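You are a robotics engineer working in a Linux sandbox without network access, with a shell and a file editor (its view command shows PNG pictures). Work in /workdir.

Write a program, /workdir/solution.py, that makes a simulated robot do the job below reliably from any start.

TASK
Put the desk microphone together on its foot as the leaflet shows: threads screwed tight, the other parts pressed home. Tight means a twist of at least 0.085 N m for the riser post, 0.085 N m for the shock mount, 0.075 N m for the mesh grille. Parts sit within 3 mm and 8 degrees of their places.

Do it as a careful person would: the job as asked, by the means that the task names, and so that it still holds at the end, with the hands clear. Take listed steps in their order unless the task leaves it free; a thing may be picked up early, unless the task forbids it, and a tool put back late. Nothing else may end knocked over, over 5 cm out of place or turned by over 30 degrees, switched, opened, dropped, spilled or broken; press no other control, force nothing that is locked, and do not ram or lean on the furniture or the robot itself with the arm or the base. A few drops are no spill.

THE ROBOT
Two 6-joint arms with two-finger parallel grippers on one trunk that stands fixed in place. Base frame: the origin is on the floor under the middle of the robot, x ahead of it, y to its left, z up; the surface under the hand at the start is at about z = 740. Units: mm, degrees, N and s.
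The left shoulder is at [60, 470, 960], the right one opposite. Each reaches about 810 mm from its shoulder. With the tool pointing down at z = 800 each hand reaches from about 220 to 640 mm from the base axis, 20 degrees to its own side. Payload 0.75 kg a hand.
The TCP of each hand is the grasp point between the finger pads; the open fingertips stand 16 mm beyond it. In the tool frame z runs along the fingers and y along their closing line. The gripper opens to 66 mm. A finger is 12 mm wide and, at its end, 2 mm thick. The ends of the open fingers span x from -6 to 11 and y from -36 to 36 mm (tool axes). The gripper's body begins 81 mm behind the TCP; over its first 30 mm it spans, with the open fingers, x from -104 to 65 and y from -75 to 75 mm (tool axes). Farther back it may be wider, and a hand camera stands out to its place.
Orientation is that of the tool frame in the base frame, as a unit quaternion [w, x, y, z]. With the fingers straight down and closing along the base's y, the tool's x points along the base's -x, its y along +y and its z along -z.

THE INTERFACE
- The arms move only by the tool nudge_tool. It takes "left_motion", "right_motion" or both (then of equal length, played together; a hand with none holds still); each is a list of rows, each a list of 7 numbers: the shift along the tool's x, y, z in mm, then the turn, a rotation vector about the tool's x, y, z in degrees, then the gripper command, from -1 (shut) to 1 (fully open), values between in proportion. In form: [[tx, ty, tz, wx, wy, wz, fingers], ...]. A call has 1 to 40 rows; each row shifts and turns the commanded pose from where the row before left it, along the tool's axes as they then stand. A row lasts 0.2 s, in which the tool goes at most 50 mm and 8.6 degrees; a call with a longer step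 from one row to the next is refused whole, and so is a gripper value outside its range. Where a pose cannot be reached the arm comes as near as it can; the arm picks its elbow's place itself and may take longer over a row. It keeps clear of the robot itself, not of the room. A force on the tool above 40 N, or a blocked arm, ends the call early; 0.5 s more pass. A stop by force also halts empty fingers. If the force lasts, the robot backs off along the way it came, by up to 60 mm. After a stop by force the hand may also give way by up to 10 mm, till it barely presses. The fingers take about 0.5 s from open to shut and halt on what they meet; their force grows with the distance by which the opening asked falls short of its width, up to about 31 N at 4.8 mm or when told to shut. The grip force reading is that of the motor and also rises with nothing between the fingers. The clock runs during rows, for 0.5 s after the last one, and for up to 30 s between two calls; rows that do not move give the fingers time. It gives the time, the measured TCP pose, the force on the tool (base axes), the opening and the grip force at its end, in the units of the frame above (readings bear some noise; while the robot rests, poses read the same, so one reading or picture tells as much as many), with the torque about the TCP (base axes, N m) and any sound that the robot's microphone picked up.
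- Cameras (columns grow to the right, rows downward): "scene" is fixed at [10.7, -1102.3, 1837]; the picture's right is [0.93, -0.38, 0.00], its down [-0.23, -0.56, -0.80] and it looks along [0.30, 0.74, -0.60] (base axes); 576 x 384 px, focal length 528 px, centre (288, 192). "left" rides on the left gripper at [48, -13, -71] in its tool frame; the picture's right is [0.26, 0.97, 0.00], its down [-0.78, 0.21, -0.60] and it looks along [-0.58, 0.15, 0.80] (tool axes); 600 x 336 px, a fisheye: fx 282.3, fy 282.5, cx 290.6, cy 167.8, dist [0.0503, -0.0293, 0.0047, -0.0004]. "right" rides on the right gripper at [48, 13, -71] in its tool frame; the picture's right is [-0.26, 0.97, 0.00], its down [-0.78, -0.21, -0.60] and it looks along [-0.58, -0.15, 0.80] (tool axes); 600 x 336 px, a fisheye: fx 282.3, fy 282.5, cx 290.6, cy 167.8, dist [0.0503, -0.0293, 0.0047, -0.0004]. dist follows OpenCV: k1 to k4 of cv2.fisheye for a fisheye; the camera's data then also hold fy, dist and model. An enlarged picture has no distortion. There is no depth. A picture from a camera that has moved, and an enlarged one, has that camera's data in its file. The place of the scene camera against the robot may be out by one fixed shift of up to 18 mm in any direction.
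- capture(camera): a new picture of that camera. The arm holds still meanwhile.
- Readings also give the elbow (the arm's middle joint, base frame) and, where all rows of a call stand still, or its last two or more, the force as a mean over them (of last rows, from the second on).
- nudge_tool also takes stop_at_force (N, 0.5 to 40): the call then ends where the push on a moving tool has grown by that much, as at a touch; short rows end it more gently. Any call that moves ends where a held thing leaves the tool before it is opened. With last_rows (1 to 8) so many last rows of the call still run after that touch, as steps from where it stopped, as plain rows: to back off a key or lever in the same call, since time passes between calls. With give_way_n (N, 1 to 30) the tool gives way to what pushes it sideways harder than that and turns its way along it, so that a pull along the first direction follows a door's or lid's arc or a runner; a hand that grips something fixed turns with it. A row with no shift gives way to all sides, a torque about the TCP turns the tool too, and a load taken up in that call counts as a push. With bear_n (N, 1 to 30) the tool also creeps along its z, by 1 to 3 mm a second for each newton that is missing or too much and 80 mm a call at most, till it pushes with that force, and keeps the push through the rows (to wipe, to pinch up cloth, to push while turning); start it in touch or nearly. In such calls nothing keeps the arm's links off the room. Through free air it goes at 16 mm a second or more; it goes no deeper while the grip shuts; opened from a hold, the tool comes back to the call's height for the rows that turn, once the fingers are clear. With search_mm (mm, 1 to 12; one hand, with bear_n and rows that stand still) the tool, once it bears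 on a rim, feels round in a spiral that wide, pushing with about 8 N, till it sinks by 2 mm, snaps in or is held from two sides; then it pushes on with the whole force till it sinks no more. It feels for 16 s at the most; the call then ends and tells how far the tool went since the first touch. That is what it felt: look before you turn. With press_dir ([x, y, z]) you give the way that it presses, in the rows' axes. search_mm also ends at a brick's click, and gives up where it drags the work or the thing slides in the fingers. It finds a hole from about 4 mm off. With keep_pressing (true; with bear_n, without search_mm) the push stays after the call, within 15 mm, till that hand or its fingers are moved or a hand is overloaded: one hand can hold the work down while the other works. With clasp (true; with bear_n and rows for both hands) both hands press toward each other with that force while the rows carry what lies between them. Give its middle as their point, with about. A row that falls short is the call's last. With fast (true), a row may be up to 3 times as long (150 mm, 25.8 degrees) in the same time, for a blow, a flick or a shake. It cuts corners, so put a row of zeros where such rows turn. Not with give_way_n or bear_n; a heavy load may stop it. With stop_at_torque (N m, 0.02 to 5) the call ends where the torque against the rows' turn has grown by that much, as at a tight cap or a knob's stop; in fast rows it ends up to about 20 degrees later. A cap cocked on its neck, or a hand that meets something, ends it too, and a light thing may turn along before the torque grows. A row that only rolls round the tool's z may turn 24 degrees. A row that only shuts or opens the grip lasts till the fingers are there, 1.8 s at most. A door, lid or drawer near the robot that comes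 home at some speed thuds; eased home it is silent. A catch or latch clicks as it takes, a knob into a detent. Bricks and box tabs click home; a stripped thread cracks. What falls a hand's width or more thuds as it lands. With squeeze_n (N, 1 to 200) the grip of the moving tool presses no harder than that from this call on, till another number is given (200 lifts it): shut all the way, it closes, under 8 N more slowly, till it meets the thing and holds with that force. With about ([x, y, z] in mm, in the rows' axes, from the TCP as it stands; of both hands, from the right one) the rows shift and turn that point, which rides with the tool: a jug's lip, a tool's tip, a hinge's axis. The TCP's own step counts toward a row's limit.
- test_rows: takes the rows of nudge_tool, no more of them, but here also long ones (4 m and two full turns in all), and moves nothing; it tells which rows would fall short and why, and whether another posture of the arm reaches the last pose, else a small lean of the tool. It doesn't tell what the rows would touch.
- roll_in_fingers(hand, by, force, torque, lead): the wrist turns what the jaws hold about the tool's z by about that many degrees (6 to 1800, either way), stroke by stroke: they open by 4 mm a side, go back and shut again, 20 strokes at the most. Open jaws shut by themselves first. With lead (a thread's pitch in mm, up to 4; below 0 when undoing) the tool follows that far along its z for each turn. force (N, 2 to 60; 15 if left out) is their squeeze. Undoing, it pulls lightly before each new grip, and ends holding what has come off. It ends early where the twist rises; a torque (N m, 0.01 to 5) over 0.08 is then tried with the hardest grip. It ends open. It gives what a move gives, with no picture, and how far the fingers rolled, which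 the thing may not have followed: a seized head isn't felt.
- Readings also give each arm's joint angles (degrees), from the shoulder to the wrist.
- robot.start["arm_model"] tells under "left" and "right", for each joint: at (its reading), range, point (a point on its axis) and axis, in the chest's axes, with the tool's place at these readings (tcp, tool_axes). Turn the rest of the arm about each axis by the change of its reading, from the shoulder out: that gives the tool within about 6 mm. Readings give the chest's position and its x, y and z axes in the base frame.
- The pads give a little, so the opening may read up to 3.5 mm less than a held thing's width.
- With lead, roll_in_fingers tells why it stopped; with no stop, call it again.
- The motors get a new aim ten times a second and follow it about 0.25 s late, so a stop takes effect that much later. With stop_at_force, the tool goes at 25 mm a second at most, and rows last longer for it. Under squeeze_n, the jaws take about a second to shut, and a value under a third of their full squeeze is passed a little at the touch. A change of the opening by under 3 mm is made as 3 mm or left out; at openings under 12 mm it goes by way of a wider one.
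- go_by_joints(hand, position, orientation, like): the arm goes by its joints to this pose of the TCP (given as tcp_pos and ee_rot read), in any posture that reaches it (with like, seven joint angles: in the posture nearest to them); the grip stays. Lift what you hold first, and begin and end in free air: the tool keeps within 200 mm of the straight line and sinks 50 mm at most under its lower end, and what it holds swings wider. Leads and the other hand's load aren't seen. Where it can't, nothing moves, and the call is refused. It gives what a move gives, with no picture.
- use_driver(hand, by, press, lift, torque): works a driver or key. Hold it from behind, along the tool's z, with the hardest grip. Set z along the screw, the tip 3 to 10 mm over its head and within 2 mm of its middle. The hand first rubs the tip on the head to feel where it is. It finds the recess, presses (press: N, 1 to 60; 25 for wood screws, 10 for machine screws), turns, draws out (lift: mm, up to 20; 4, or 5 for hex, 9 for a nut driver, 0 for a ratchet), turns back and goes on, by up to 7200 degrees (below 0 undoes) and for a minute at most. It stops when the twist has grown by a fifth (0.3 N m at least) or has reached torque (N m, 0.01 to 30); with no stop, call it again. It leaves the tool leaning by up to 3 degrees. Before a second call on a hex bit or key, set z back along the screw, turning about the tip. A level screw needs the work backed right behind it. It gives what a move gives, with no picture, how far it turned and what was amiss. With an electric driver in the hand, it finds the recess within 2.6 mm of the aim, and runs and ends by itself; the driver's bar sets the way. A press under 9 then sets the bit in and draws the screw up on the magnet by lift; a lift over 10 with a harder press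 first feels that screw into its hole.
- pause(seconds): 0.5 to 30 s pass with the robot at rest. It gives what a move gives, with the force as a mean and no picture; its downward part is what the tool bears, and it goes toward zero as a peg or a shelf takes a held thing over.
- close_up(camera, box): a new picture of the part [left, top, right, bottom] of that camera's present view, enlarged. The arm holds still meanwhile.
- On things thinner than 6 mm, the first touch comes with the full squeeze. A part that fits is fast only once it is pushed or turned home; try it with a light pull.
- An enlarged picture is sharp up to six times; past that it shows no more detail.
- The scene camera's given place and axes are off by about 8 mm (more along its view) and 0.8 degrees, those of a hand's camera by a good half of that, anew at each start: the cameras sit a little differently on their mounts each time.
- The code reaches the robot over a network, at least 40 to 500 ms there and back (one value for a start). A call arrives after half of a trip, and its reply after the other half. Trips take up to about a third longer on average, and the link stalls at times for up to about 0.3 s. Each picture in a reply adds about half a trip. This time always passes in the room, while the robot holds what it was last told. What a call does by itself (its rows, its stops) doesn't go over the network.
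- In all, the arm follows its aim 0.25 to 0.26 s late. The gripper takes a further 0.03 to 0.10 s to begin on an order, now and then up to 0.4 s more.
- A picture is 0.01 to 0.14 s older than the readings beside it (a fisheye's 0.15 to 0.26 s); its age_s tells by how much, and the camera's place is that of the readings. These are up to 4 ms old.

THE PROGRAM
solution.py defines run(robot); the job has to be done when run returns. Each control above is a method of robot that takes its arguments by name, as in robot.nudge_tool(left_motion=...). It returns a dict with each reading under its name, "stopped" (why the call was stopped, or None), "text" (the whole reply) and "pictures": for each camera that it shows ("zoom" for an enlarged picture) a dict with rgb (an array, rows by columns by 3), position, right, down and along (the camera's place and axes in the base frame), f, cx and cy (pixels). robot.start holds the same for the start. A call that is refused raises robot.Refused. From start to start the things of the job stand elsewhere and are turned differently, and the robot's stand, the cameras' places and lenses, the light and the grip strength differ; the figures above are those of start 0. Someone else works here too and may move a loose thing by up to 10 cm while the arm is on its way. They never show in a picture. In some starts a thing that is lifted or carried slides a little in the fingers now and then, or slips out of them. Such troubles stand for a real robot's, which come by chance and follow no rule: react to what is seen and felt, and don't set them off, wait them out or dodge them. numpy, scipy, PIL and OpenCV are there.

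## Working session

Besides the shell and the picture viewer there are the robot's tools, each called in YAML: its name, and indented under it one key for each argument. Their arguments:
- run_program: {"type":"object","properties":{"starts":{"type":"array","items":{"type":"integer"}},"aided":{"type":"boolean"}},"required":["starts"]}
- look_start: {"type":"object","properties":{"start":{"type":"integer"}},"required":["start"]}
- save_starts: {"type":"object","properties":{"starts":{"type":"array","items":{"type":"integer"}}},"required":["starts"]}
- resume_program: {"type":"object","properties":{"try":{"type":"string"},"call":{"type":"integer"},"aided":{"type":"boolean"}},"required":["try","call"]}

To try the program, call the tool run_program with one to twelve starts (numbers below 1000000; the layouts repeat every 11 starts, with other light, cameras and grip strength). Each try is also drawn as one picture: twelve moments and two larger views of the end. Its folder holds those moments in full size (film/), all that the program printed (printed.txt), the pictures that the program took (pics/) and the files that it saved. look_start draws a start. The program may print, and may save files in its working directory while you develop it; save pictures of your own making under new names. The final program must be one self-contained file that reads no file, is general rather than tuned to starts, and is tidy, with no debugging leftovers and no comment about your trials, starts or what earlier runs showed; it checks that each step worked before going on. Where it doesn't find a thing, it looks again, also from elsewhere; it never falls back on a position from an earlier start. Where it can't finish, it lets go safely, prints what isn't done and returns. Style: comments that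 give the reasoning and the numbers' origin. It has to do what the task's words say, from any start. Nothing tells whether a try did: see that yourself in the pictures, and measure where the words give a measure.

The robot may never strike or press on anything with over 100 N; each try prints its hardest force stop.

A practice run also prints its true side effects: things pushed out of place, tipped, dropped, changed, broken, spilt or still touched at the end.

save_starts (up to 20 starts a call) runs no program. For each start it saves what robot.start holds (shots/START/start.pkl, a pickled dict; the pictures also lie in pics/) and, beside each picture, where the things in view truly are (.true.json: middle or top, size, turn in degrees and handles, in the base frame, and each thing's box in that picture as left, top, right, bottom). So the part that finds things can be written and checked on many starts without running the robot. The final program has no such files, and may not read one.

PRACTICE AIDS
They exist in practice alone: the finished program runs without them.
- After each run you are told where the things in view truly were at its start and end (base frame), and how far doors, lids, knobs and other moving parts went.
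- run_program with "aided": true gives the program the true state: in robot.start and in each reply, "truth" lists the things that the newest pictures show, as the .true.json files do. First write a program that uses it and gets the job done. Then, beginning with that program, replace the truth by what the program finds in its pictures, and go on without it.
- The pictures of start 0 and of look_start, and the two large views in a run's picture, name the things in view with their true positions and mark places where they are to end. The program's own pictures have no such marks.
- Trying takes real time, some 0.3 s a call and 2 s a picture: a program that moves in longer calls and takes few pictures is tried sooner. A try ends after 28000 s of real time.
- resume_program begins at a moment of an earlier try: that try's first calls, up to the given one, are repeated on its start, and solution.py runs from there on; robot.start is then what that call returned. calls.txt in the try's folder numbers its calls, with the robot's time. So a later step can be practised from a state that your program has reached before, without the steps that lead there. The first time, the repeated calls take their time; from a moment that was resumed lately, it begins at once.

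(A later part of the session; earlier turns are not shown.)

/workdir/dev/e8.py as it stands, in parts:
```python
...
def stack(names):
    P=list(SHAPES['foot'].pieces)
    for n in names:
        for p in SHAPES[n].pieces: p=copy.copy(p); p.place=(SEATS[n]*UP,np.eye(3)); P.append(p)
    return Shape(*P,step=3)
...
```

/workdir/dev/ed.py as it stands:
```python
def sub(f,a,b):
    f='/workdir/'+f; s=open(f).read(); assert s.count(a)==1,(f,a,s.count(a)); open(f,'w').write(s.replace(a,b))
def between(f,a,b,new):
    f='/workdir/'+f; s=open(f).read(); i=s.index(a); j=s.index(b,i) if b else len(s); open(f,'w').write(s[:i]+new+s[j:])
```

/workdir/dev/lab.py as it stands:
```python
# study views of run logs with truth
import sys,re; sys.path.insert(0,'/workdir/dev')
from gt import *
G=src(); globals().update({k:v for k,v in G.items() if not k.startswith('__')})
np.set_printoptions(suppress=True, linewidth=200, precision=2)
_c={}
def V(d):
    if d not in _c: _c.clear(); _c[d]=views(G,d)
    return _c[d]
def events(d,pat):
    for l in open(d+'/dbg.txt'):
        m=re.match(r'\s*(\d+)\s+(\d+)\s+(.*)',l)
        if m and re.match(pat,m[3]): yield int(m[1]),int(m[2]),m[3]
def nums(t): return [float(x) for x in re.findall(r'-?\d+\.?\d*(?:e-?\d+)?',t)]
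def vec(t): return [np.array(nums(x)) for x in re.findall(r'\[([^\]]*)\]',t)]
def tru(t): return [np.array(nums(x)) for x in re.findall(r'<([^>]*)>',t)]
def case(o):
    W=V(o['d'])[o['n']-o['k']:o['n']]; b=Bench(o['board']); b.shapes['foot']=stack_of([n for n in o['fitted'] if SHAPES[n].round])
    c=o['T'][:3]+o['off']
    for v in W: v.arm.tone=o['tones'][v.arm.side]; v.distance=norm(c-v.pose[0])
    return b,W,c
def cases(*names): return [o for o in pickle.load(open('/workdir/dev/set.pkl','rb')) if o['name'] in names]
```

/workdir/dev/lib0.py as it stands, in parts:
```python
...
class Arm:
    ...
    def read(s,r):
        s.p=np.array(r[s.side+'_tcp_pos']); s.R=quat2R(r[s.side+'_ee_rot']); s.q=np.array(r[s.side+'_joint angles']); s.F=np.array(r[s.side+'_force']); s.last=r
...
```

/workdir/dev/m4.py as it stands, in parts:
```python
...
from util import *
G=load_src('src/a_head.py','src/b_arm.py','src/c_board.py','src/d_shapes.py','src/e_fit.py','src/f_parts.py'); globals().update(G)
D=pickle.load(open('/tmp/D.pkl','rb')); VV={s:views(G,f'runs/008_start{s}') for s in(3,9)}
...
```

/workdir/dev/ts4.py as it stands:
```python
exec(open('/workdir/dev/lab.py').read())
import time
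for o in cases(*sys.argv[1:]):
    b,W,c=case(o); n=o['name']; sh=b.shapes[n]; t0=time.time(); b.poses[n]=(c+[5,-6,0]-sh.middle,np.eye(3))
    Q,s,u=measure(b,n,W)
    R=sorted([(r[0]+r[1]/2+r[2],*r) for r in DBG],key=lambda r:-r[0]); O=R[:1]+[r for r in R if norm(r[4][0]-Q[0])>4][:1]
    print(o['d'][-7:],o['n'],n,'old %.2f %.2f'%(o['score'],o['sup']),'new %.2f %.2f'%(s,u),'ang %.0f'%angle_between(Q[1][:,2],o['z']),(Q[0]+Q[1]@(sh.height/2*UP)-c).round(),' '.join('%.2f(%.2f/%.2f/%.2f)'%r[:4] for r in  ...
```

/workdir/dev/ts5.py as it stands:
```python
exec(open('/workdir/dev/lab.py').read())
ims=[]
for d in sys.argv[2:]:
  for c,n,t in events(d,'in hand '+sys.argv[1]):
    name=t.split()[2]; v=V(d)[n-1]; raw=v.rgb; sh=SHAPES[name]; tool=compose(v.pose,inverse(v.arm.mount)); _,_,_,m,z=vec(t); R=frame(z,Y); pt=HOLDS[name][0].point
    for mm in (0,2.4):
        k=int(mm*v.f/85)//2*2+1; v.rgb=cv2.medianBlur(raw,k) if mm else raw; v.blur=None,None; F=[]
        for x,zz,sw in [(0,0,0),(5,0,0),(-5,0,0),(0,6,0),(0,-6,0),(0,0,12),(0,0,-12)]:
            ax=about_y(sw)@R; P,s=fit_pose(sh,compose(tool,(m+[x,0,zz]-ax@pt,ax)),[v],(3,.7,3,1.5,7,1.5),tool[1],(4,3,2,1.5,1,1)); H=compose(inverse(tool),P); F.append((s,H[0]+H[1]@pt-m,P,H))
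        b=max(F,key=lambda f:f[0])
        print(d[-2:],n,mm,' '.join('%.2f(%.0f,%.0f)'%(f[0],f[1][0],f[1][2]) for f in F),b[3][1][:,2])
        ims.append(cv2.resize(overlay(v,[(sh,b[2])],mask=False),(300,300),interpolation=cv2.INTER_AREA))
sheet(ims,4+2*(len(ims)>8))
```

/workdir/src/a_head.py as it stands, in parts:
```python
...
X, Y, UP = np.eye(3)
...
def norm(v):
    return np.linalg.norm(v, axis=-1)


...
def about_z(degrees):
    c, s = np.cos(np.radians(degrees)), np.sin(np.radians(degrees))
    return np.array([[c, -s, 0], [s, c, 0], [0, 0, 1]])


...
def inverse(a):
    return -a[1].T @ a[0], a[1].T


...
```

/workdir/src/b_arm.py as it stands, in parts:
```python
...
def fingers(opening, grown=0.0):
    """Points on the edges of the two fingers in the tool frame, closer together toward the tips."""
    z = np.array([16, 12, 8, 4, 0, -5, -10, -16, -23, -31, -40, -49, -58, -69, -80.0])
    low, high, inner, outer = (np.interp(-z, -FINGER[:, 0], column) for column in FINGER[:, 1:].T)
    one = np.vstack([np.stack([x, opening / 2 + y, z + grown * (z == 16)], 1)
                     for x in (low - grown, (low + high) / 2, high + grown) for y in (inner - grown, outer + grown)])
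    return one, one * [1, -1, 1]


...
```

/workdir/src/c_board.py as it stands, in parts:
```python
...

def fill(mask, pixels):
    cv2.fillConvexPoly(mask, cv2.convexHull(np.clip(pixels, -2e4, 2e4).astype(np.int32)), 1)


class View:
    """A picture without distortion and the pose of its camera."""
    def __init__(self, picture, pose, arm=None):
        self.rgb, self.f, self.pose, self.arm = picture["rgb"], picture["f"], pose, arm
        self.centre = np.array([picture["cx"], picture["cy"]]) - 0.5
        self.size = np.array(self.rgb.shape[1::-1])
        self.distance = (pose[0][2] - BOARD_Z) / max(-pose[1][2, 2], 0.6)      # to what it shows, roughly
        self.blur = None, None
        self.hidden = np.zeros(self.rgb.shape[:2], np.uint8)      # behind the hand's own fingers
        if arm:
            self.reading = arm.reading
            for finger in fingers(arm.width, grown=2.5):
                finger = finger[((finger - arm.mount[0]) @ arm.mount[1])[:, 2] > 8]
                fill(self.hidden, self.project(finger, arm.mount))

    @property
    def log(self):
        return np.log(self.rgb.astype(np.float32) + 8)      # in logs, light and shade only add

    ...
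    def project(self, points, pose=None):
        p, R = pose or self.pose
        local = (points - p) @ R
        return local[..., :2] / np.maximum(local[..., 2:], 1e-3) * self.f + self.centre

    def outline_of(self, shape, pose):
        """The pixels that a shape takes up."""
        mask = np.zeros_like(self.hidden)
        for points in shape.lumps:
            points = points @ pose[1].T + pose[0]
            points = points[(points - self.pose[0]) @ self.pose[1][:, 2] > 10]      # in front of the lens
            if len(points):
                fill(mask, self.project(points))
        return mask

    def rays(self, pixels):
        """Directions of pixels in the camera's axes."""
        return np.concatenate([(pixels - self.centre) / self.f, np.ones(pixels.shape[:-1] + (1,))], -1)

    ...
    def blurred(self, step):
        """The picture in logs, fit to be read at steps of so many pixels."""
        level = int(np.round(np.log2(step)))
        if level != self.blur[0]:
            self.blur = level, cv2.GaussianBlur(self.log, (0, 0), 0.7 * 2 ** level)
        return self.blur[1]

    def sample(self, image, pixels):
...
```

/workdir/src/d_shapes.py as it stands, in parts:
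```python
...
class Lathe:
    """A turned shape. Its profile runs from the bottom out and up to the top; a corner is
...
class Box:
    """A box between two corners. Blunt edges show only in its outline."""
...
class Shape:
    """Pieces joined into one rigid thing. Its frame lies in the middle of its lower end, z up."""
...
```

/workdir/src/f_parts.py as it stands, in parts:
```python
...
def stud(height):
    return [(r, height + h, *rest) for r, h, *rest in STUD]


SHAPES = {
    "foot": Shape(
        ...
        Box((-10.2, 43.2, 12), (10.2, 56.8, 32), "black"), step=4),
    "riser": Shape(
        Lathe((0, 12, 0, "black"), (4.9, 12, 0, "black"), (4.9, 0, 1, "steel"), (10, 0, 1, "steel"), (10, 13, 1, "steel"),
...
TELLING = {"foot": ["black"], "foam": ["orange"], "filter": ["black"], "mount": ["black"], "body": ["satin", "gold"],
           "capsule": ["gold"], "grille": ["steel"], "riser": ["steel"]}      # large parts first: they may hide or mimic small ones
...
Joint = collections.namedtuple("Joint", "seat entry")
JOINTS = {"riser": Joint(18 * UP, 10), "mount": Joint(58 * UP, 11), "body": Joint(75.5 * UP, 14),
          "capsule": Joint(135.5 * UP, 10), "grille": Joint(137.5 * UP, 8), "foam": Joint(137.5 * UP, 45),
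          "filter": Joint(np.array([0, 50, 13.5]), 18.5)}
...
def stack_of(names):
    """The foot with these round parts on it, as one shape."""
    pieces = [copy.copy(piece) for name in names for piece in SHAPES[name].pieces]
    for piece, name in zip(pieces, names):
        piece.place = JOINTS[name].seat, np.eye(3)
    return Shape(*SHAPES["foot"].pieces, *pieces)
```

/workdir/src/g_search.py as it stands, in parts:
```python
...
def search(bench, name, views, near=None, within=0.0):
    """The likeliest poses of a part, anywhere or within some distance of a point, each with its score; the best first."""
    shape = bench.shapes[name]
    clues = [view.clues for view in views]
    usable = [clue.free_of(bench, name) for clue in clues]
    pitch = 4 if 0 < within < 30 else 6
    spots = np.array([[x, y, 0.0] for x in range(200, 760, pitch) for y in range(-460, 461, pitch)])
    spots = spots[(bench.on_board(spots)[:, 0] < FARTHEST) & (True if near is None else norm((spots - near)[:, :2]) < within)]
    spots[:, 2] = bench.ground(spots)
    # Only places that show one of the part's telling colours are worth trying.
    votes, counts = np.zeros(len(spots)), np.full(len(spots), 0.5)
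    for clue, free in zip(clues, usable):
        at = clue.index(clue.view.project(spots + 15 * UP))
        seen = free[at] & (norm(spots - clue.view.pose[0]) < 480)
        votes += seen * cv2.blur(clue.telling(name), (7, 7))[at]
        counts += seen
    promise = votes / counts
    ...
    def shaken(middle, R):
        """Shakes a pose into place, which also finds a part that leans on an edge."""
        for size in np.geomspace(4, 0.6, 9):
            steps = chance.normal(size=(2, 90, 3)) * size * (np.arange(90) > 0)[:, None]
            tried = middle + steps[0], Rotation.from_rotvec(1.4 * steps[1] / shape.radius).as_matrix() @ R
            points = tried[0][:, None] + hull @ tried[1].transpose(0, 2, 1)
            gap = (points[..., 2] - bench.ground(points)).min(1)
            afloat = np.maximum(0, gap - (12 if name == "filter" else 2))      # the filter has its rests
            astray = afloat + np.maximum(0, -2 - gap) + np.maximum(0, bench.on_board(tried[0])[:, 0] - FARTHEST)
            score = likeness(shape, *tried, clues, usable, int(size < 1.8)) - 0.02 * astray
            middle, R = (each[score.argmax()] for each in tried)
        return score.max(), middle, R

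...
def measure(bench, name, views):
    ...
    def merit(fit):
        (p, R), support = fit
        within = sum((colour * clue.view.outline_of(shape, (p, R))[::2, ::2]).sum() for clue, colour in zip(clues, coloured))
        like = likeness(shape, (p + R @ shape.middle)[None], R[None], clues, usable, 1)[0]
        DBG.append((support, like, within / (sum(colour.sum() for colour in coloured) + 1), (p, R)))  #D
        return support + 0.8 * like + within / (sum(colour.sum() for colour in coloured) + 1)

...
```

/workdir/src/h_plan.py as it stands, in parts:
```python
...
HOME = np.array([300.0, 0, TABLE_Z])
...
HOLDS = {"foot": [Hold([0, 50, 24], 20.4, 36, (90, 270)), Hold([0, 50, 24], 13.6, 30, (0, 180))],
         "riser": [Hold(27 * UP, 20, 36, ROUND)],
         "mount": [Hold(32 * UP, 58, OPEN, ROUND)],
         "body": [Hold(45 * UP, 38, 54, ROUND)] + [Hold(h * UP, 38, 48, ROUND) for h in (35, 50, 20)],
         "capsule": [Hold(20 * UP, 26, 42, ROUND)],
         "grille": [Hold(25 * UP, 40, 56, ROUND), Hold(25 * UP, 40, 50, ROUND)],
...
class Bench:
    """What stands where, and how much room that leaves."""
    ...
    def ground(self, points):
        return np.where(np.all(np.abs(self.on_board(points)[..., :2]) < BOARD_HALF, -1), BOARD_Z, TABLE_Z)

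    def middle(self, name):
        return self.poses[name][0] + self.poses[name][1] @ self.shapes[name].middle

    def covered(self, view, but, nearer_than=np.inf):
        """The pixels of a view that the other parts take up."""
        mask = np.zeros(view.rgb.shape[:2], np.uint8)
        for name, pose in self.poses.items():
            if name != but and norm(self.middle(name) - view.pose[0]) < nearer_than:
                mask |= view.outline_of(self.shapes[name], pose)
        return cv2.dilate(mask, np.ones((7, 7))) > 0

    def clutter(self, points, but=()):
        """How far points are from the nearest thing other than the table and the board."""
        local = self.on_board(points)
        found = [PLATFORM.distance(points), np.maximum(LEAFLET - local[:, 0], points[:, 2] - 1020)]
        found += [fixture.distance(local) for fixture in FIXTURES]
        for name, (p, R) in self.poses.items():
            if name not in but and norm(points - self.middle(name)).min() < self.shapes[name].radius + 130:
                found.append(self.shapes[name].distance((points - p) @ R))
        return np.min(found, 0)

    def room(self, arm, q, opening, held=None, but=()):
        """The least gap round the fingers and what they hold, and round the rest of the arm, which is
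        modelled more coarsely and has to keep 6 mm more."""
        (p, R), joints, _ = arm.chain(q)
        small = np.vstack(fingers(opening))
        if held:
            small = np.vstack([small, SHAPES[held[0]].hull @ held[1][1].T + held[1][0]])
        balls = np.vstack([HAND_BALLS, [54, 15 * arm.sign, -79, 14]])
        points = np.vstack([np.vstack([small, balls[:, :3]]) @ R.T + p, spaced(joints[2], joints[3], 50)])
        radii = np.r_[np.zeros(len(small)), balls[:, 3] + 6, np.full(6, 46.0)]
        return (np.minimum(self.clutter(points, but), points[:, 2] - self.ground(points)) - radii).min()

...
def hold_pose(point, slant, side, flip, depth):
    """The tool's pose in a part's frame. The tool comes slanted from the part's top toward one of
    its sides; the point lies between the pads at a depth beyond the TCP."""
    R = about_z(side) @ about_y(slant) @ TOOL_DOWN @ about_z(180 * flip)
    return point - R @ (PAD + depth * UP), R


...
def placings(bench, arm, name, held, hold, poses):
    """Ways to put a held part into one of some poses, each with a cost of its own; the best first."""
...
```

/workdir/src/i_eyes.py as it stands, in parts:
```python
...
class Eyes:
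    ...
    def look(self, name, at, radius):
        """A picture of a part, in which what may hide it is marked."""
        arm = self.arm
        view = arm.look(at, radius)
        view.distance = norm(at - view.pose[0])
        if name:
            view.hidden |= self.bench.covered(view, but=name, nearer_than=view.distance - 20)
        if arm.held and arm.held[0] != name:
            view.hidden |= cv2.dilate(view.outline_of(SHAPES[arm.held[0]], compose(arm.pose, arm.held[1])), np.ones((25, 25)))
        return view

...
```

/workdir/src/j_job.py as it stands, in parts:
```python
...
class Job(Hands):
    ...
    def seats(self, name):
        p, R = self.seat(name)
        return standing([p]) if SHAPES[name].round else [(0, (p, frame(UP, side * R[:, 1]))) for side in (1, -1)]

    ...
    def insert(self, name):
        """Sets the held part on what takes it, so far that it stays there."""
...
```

View /workdir/m.png

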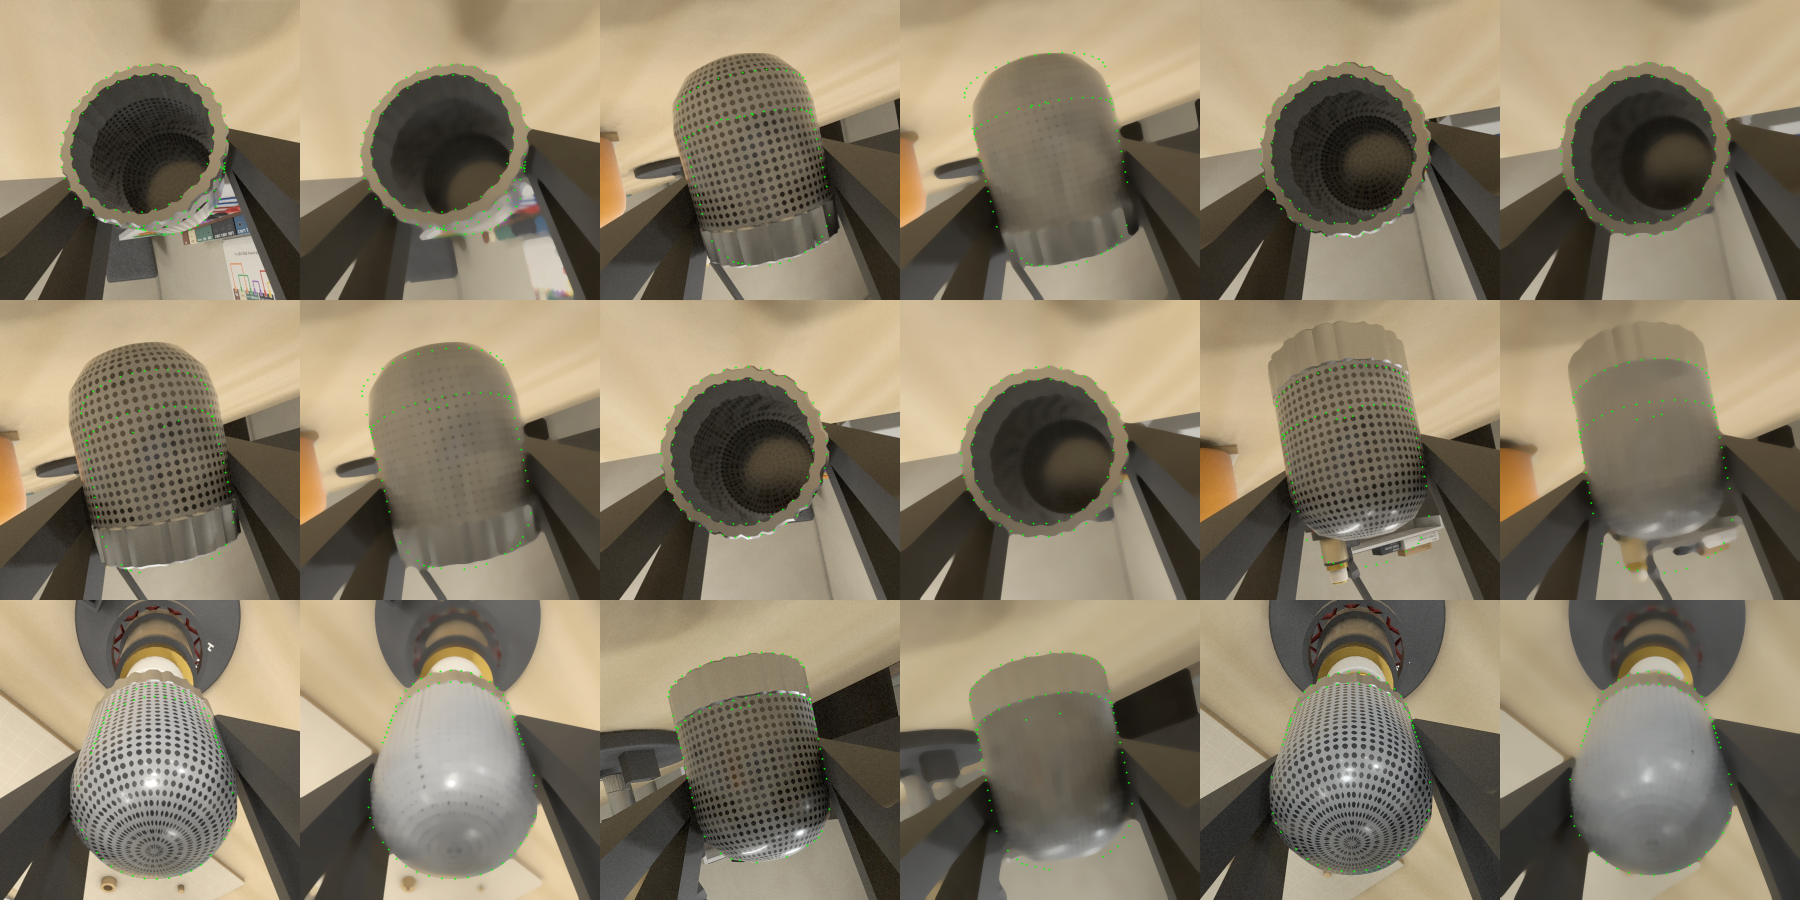

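```bash
cd /workdir; python3 - <<'E'
import sys; sys.path.insert(0,'dev')
from ed import *
sub('src/c_board.py','''            for finger in fingers(arm.width, grown=2.5):
                finger = finger[((finger - arm.mount[0]) @ arm.mount[1])[:, 2] > 8]
                fill(self.hidden, self.project(finger, arm.mount))
''','''            for finger in fingers(arm.width, grown=1.2):
                for piece in np.concatenate([finger[:, :-1], finger[:, 1:]]).swapaxes(0, 1):      # slice by slice
                    self.fill(self.hidden, piece, arm.mount)
''')
sub('src/c_board.py','''def fill(mask, pixels):
    cv2.fillConvexPoly(mask, cv2.convexHull(np.clip(pixels, -2e4, 2e4).astype(np.int32)), 1)


''','')
between('src/c_board.py','    def outline_of','    def rays','''    def fill(self, mask, points, pose=None):
        """Marks the pixels of the convex thing that some points span."""
        p, R = pose or self.pose
        points = points[(points - p) @ R[:, 2] > 8]      # in front of the lens
        if len(points):
            cv2.fillConvexPoly(mask, cv2.convexHull(np.clip(self.project(points, pose), -2e4, 2e4).astype(np.int32)), 1)

    def cover(self, lumps, pose):
        """The pixels that some lumps of a shape take up."""
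        mask = np.zeros_like(self.hidden)
        for points in lumps:
            self.fill(mask, points @ pose[1].T + pose[0])
        return mask

''')
sub('src/b_arm.py','''    one = np.vstack([np.stack([x, opening / 2 + y, z + grown * (z == 16)], 1)''','''    one = np.array([np.stack([x, opening / 2 + y, z + grown * (z == 16)], 1)''')
sub('src/b_arm.py','''                     for x in (low - grown''','''                    for x in (low - grown''')
sub('src/h_plan.py','small = np.vstack(fingers(opening))','small = np.reshape(fingers(opening), (-1, 3))')
sub('src/g_search.py','clue.view.outline_of(shape, (p, R))','clue.view.cover(shape.lumps, (p, R))')
sub('src/i_eyes.py','view.outline_of(SHAPES[arm.held[0]], compose','view.cover(SHAPES[arm.held[0]].lumps, compose')
sub('src/i_eyes.py','''        if name:
            view.hidden |=''','''        if name == "grille":      # the mesh's holes, 2 mm apart, would give edges everywhere
            view.rgb = cv2.medianBlur(view.rgb, int(1.2 * view.f / view.distance) * 2 + 1)
        if name:
            view.hidden |=''')
between('src/h_plan.py','    def covered','    def clutter','''    def bed(self, points, name):
        """The height of what a part would lie on at some points: one that fell may be on the foot."""
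        if name == "foot" or "foot" not in self.poses:
            return self.ground(points)
        p = self.poses["foot"][0]
        return np.where(norm((points - p)[..., :2]) < DISC[0], p[2] + DISC[1], self.ground(points))

    def covered(self, view, but, nearer_than=np.inf):
        """The pixels of a view that the other parts take up. The foot's flat disc counts only against black parts."""
        mask = np.zeros_like(view.hidden)
        for name, pose in self.poses.items():
            if name != but and norm(self.middle(name) - view.pose[0]) < nearer_than:
                mask |= view.cover(self.shapes[name].lumps[name == "foot" and "black" not in TELLING[but]:], pose)
        return cv2.dilate(mask, np.ones((7, 7))) > 0

''')
sub('src/g_search.py','spots[:, 2] = bench.ground(spots)','spots[:, 2] = bench.bed(spots, name)')
sub('src/g_search.py','(points[..., 2] - bench.ground(points)).min(1)','(points[..., 2] - bench.bed(points, name)).min(1)')
between('src/f_parts.py','SHAPES = {','    "riser": Shape(','''DISC = 65, 12                      # the foot's radius and thickness
SHAPES = {
    "foot": Shape(
        Lathe((0, 0, 0, "black"), (64, 0, 0, "black"), (65, 1, 0, "black"), (65, 10, 0, "black"), (64.3, 11.3, 0, "black"),
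              (62.5, 12, 0, "black"), (0, 12, 0, "")),
        Lathe((0, 11, 0, "black"), (12, 11, 0, "black"), (12, 16, 1, "black"), *stud(16)),
        Box((-10.2, 43.2, 12), (10.2, 56.8, 32), "black"), Box((-6.2, 47.4, 30.7), (6.2, 52.6, 30.8), "black"), step=4),
''')
sub('src/f_parts.py','''    pieces = [copy.copy(piece) for name in names for piece in SHAPES[name].pieces]
''','''    pieces = [copy.copy(SHAPES[name].pieces[0]) for name in names]
''')
sub('src/f_parts.py','Joint(75.5 * UP, 14)','Joint(74.5 * UP, 14)')
sub('src/f_parts.py','"grille": Joint(137.5 * UP, 8), "foam": Joint(137.5 * UP, 45)','"grille": Joint(137.3 * UP, 8), "foam": Joint(137.3 * UP, 45)')
sub('dev/lab.py',"    return b,W,c","""    if o['name']=='grille':
        for v in W:
            if not hasattr(v,'raw'): v.raw=v.rgb; v.rgb=cv2.medianBlur(v.rgb,int(1.2*v.f/v.distance)*2+1)
    return b,W,c""")
E
sed -i 's/r\[0\]+r\[1\]\/2+r\[2\]/r[0]+r[1]*0.8+r[2]/' dev/ts4.py
python3 dev/ts4.py grille | cut -c1-150 &
python3 - <<'E'
exec(open('/workdir/dev/lab.py').read())
class R: pass
r=R(); r.start=pickle.load(open('shots/0/start.pkl','rb')); j=Job(r); board,cal=pickle.load(open('runs/013_start11/cal.pkl','rb')); j.bench=b=Bench(board)
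b.shapes['foot']=stack_of(list(JOINTS)[:-1]); a=j.arms[1]; hold=HOLDS['filter'][0]
for home in (HOME,HOME+[0,20,0],HOME+[-15,0,0],HOME+[30,0,0]):
  for slant in (54,62):
    line=''
    for be in range(-150,30,10):
        b.poses={'foot':(home,about_z(be-90))}; best=None
        for side,flip in itertools.product(hold.sides,(0,1)):
            held=inverse(hold_pose(hold.point,slant,side,flip,4)); p=next(placings(b,a,'filter',held,hold,j.seats('filter')),None)
            if p and (best is None or p.cost<best[0]): best=p.cost,flip
        line+=' %d:%s'%(be,'%.1f/%d'%best if best else '-')
    print(home,slant,line)
E
wait
```

```text
[300.   0. 740.] 54  -150:- -140:- -130:- -120:- -110:- -100:2.4/0 -90:1.7/0 -80:1.2/0 -70:0.9/0 -60:0.7/0 -50:0.5/0 -40:0.5/0 -30:0.4/0 -20:- -10:- 0:- 10:- 20:-
[300.   0. 740.] 62  -150:- -140:- -130:- -120:- -110:- -100:- -90:3.2/1 -80:2.5/1 -70:2.0/1 -60:1.6/1 -50:1.4/1 -40:1.2/1 -30:1.0/1 -20:- -10:- 0:- 10:- 20:-
[300.  20. 740.] 54  -150:- -140:- -130:- -120:- -110:- -100:2.4/0 -90:1.7/0 -80:1.2/0 -70:0.9/0 -60:0.7/0 -50:0.6/0 -40:0.5/0 -30:0.4/0 -20:- -10:- 0:- 10:- 20:-
[300.  20. 740.] 62  -150:- -140:- -130:- -120:- -110:- -100:- -90:3.2/1 -80:2.5/1 -70:1.9/1 -60:1.6/1 -50:1.3/1 -40:1.1/1 -30:- -20:- -10:- 0:- 10:- 20:-
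[285.   0. 740.] 54  -150:- -140:- -130:- -120:- -110:- -100:- -90:1.8/0 -80:1.3/0 -70:0.9/0 -60:0.7/0 -50:0.6/0 -40:0.5/0 -30:0.4/0 -20:- -10:- 0:- 10:- 20:-
[285.   0. 740.] 62  -150:- -140:- -130:- -120:- -110:- -100:- -90:3.4/1 -80:2.6/1 -70:2.1/1 -60:1.7/1 -50:1.4/1 -40:1.2/1 -30:1.1/1 -20:- -10:- 0:- 10:- 20:-
[330.   0. 740.] 54  -150:- -140:- -130:- -120:- -110:2.9/0 -100:2.1/0 -90:1.5/0 -80:1.1/0 -70:0.8/0 -60:0.6/0 -50:0.5/0 -40:0.4/0 -30:- -20:- -10:- 0:- 10:- 20:-
[330.   0. 740.] 62  -150:- -140:- -130:- -120:- -110:- -100:3.8/1 -90:2.9/1 -80:2.3/1 -70:1.8/1 -60:1.5/1 -50:1.3/1 -40:1.1/1 -30:- -20:- -10:- 0:- 10:- 20:-
start11 102 grille old 1.12 0.52 new 0.95 0.36 ang 1 [ 1.  1. -1.] 2.10(0.36/0.94/0.99) 1.69(0.14/0.71/0.98) 3.3s
start11 106 grille old 0.83 0.43 new 0.86 0.39 ang 174 [ 2. -1.  0.] 2.06(0.39/0.85/1.00) 1.65(0.18/0.61/0.99) 2.0s
start11 110 grille old 1.17 0.58 new 1.05 0.47 ang 0 [ 2. -0. -0.] 2.27(0.47/1.01/0.99) 1.80(0.29/0.74/0.92) 1.9s
start11 114 grille old 0.84 0.41 new 0.81 0.39 ang 172 [ 2. -1. -0.] 2.02(0.39/0.78/1.00) 1.63(0.19/0.57/0.99) 2.0s
start11 118 grille old 1.10 0.59 new 1.01 0.47 ang 1 [ 2. -1.  0.] 2.24(0.47/1.00/0.97) 1.76(0.23/0.68/0.98) 1.9s
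start11 136 grille old 0.85 0.46 new 0.69 0.32 ang 1 [ 2. -1.  0.] 1.82(0.32/0.63/0.99) 1.55(0.11/0.58/0.98) 5.2s
start11 140 grille old 1.16 0.37 new 0.64 0.18 ang 2 [ 2. -0.  0.] 1.67(0.18/0.62/1.00) 1.48(0.07/0.52/0.99) 3.8s
start14 32 grille old 1.12 0.58 new 0.87 0.41 ang 1 [ 0. -2. -1.] 2.11(0.41/0.88/0.99) 1.59(0.15/0.62/0.95) 1.8s
start21 120 grille old 0.90 0.33 new 0.76 0.22 ang 88 [ 1. -0. -0.] 1.72(0.22/0.71/0.93) 1.50(0.09/0.63/0.91) 2.8s
start21 125 grille old 1.04 0.57 new 0.82 0.26 ang 1 [ 1. -1. -1.] 1.84(0.26/0.81/0.94) 1.44(0.19/0.63/0.75) 1.6s
start21 129 grille old 1.08 0.41 new 0.59 0.14 ang 3 [ 1. -3.  0.] 1.56(0.14/0.53/1.00) 1.47(0.09/0.50/0.98) 3.7s
```

```bash
cd /workdir; python3 - <<'E'
import sys; sys.path.insert(0,'dev')
from ed import *
sub('src/i_eyes.py','''        if name == "grille":      # the mesh's holes, 2 mm apart, would give edges everywhere
            view.rgb = cv2.medianBlur(view.rgb, int(1.2 * view.f / view.distance) * 2 + 1)
''','''        if name == "grille":
            view.merge_holes()
''')
sub('src/c_board.py','''            self.blur = level, cv2.GaussianBlur(self.log, (0, 0), 0.7 * 2 ** level)
        return self.blur[1]
''','''            self.blur = level, cv2.GaussianBlur(np.log(self.plain.astype(np.float32) + 8), (0, 0), 0.7 * 2 ** level)
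        return self.blur[1]

    def merge_holes(self):
        """Merges a mesh's holes, 2 mm apart, into one dark area, or they would give edges everywhere."""
        size = int(1.3 * self.f / self.distance) * 2 + 1
        self.plain = cv2.morphologyEx(cv2.GaussianBlur(self.rgb, (3, 3), 0), cv2.MORPH_OPEN,
                                      cv2.getStructuringElement(cv2.MORPH_ELLIPSE, (size, size)))
''')
sub('src/c_board.py','''        self.blur = None, None
''','''        self.plain, self.blur = self.rgb, (None, None)      # for finding edges
''')
between('dev/lab.py',"    if o['name']=='grille':","    return b,W,c","""    if o['name']=='grille':
        for v in W: v.merge_holes()
""")
sub('dev/ts5.py',"k=int(mm*v.f/85)//2*2+1; v.rgb=cv2.medianBlur(raw,k) if mm else raw; v.blur=None,None; F=[]","v.distance=85; F=[]; name=='grille' and v.merge_holes(); v.rgb=v.plain")
sub('dev/ts5.py',"for mm in (0,2.4)","for mm in (2.4,)")
E
python3 dev/ts4.py grille | cut -c1-150 & python3 dev/ts5.py grille runs/023_start11 runs/023_start21 > /tmp/a.txt; wait; cat /tmp/a.txt
```

```text
start11 102 grille old 1.12 0.52 new 1.12 0.40 ang 1 [ 1.  1. -1.] 2.27(0.40/1.10/0.98) 1.89(0.21/0.91/0.95) 1.4s
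start11 106 grille old 0.83 0.43 new 0.84 0.45 ang 175 [ 2. -0. -0.] 2.32(0.45/1.10/0.99) 1.83(0.24/0.81/0.94) 3.1s
start11 110 grille old 1.17 0.58 new 1.19 0.47 ang 1 [2. 0. 0.] 2.35(0.47/1.11/0.98) 1.84(0.26/0.85/0.90) 1.9s
start11 114 grille old 0.84 0.41 new 0.84 0.41 ang 173 [ 2. -1. -1.] 2.11(0.41/0.89/0.99) 1.81(0.24/0.79/0.94) 2.9s
start11 118 grille old 1.10 0.59 new 1.08 0.51 ang 1 [ 2. -1.  0.] 2.34(0.51/1.08/0.97) 1.83(0.20/0.80/0.99) 1.6s
start11 136 grille old 0.85 0.46 new 0.85 0.33 ang 4 [ 3. -2. -1.] 1.92(0.33/0.77/0.97) 1.71(0.20/0.68/0.97) 2.1s
start11 140 grille old 1.16 0.37 new 1.15 0.30 ang 1 [ 2. -0. -0.] 2.13(0.30/1.05/1.00) 1.86(0.13/1.03/0.91) 1.2s
start14 32 grille old 1.12 0.58 new 1.12 0.42 ang 1 [ 1. -1. -2.] 2.27(0.42/1.08/0.98) 1.74(0.22/0.74/0.94) 1.4s
start21 120 grille old 0.90 0.33 new 0.96 0.30 ang 91 [ 2. -0. -2.] 1.96(0.30/0.95/0.89) 1.69(0.27/0.76/0.81) 2.8s
start21 125 grille old 1.04 0.57 new 1.04 0.34 ang 0 [ 1. -2. -1.] 2.05(0.34/0.98/0.92) 1.60(0.11/0.78/0.86) 1.6s
start21 129 grille old 1.08 0.41 new 1.08 0.31 ang 1 [ 1. -3.  0.] 2.13(0.31/1.04/0.99) 1.83(0.18/0.85/0.97) 1.4s
11 104 2.4 0.57(-0,-1) 0.27(2,2) 0.23(-4,-0) 0.38(-1,6) 0.43(1,-4) 0.32(0,-0) 0.40(-2,1) [-0.78  0.    0.63]
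11 108 2.4 0.20(1,-1) 0.31(4,1) 0.19(-4,-2) 0.22(0,4) 0.23(-0,-5) 0.16(-1,1) 0.18(1,0) [-0.82  0.01 -0.57]
11 112 2.4 0.59(0,0) 0.23(3,2) 0.21(-5,1) 0.45(-1,4) 0.40(0,-4) 0.27(-0,2) 0.43(-2,0) [-0.64 -0.    0.77]
11 116 2.4 0.21(-0,-1) 0.27(5,-0) 0.14(-5,-1) 0.23(1,4) 0.24(1,-5) 0.18(-0,-1) 0.18(1,-1) [-0.82  0.01 -0.57]
11 120 2.4 0.60(-0,-0) 0.24(2,2) 0.26(-4,-0) 0.39(-1,6) 0.38(0,-4) 0.28(-0,1) 0.28(-2,2) [-0.65  0.01  0.76]
11 138 2.4 0.38(1,1) 0.35(2,2) 0.18(-4,1) 0.31(0,4) 0.24(-1,-2) 0.18(-1,2) 0.26(1,1) [-0.79 -0.   -0.61]
11 142 2.4 0.36(-0,-0) 0.23(3,-0) 0.30(-5,2) 0.26(1,7) 0.28(1,-4) 0.25(-0,0) 0.18(-0,-1) [-0.03 -0.   -1.  ]
21 127 2.4 0.13(1,0) 0.47(4,4) 0.26(-5,-2) 0.45(4,4) 0.23(-3,-4) 0.19(-2,1) 0.36(4,0) [-0.86 -0.01 -0.51]
21 131 2.4 0.46(-0,-1) 0.24(3,0) 0.27(-3,1) 0.28(2,5) 0.29(1,-5) 0.32(1,1) 0.21(-0,-0) [-0.03  0.01 -1.  ]
```

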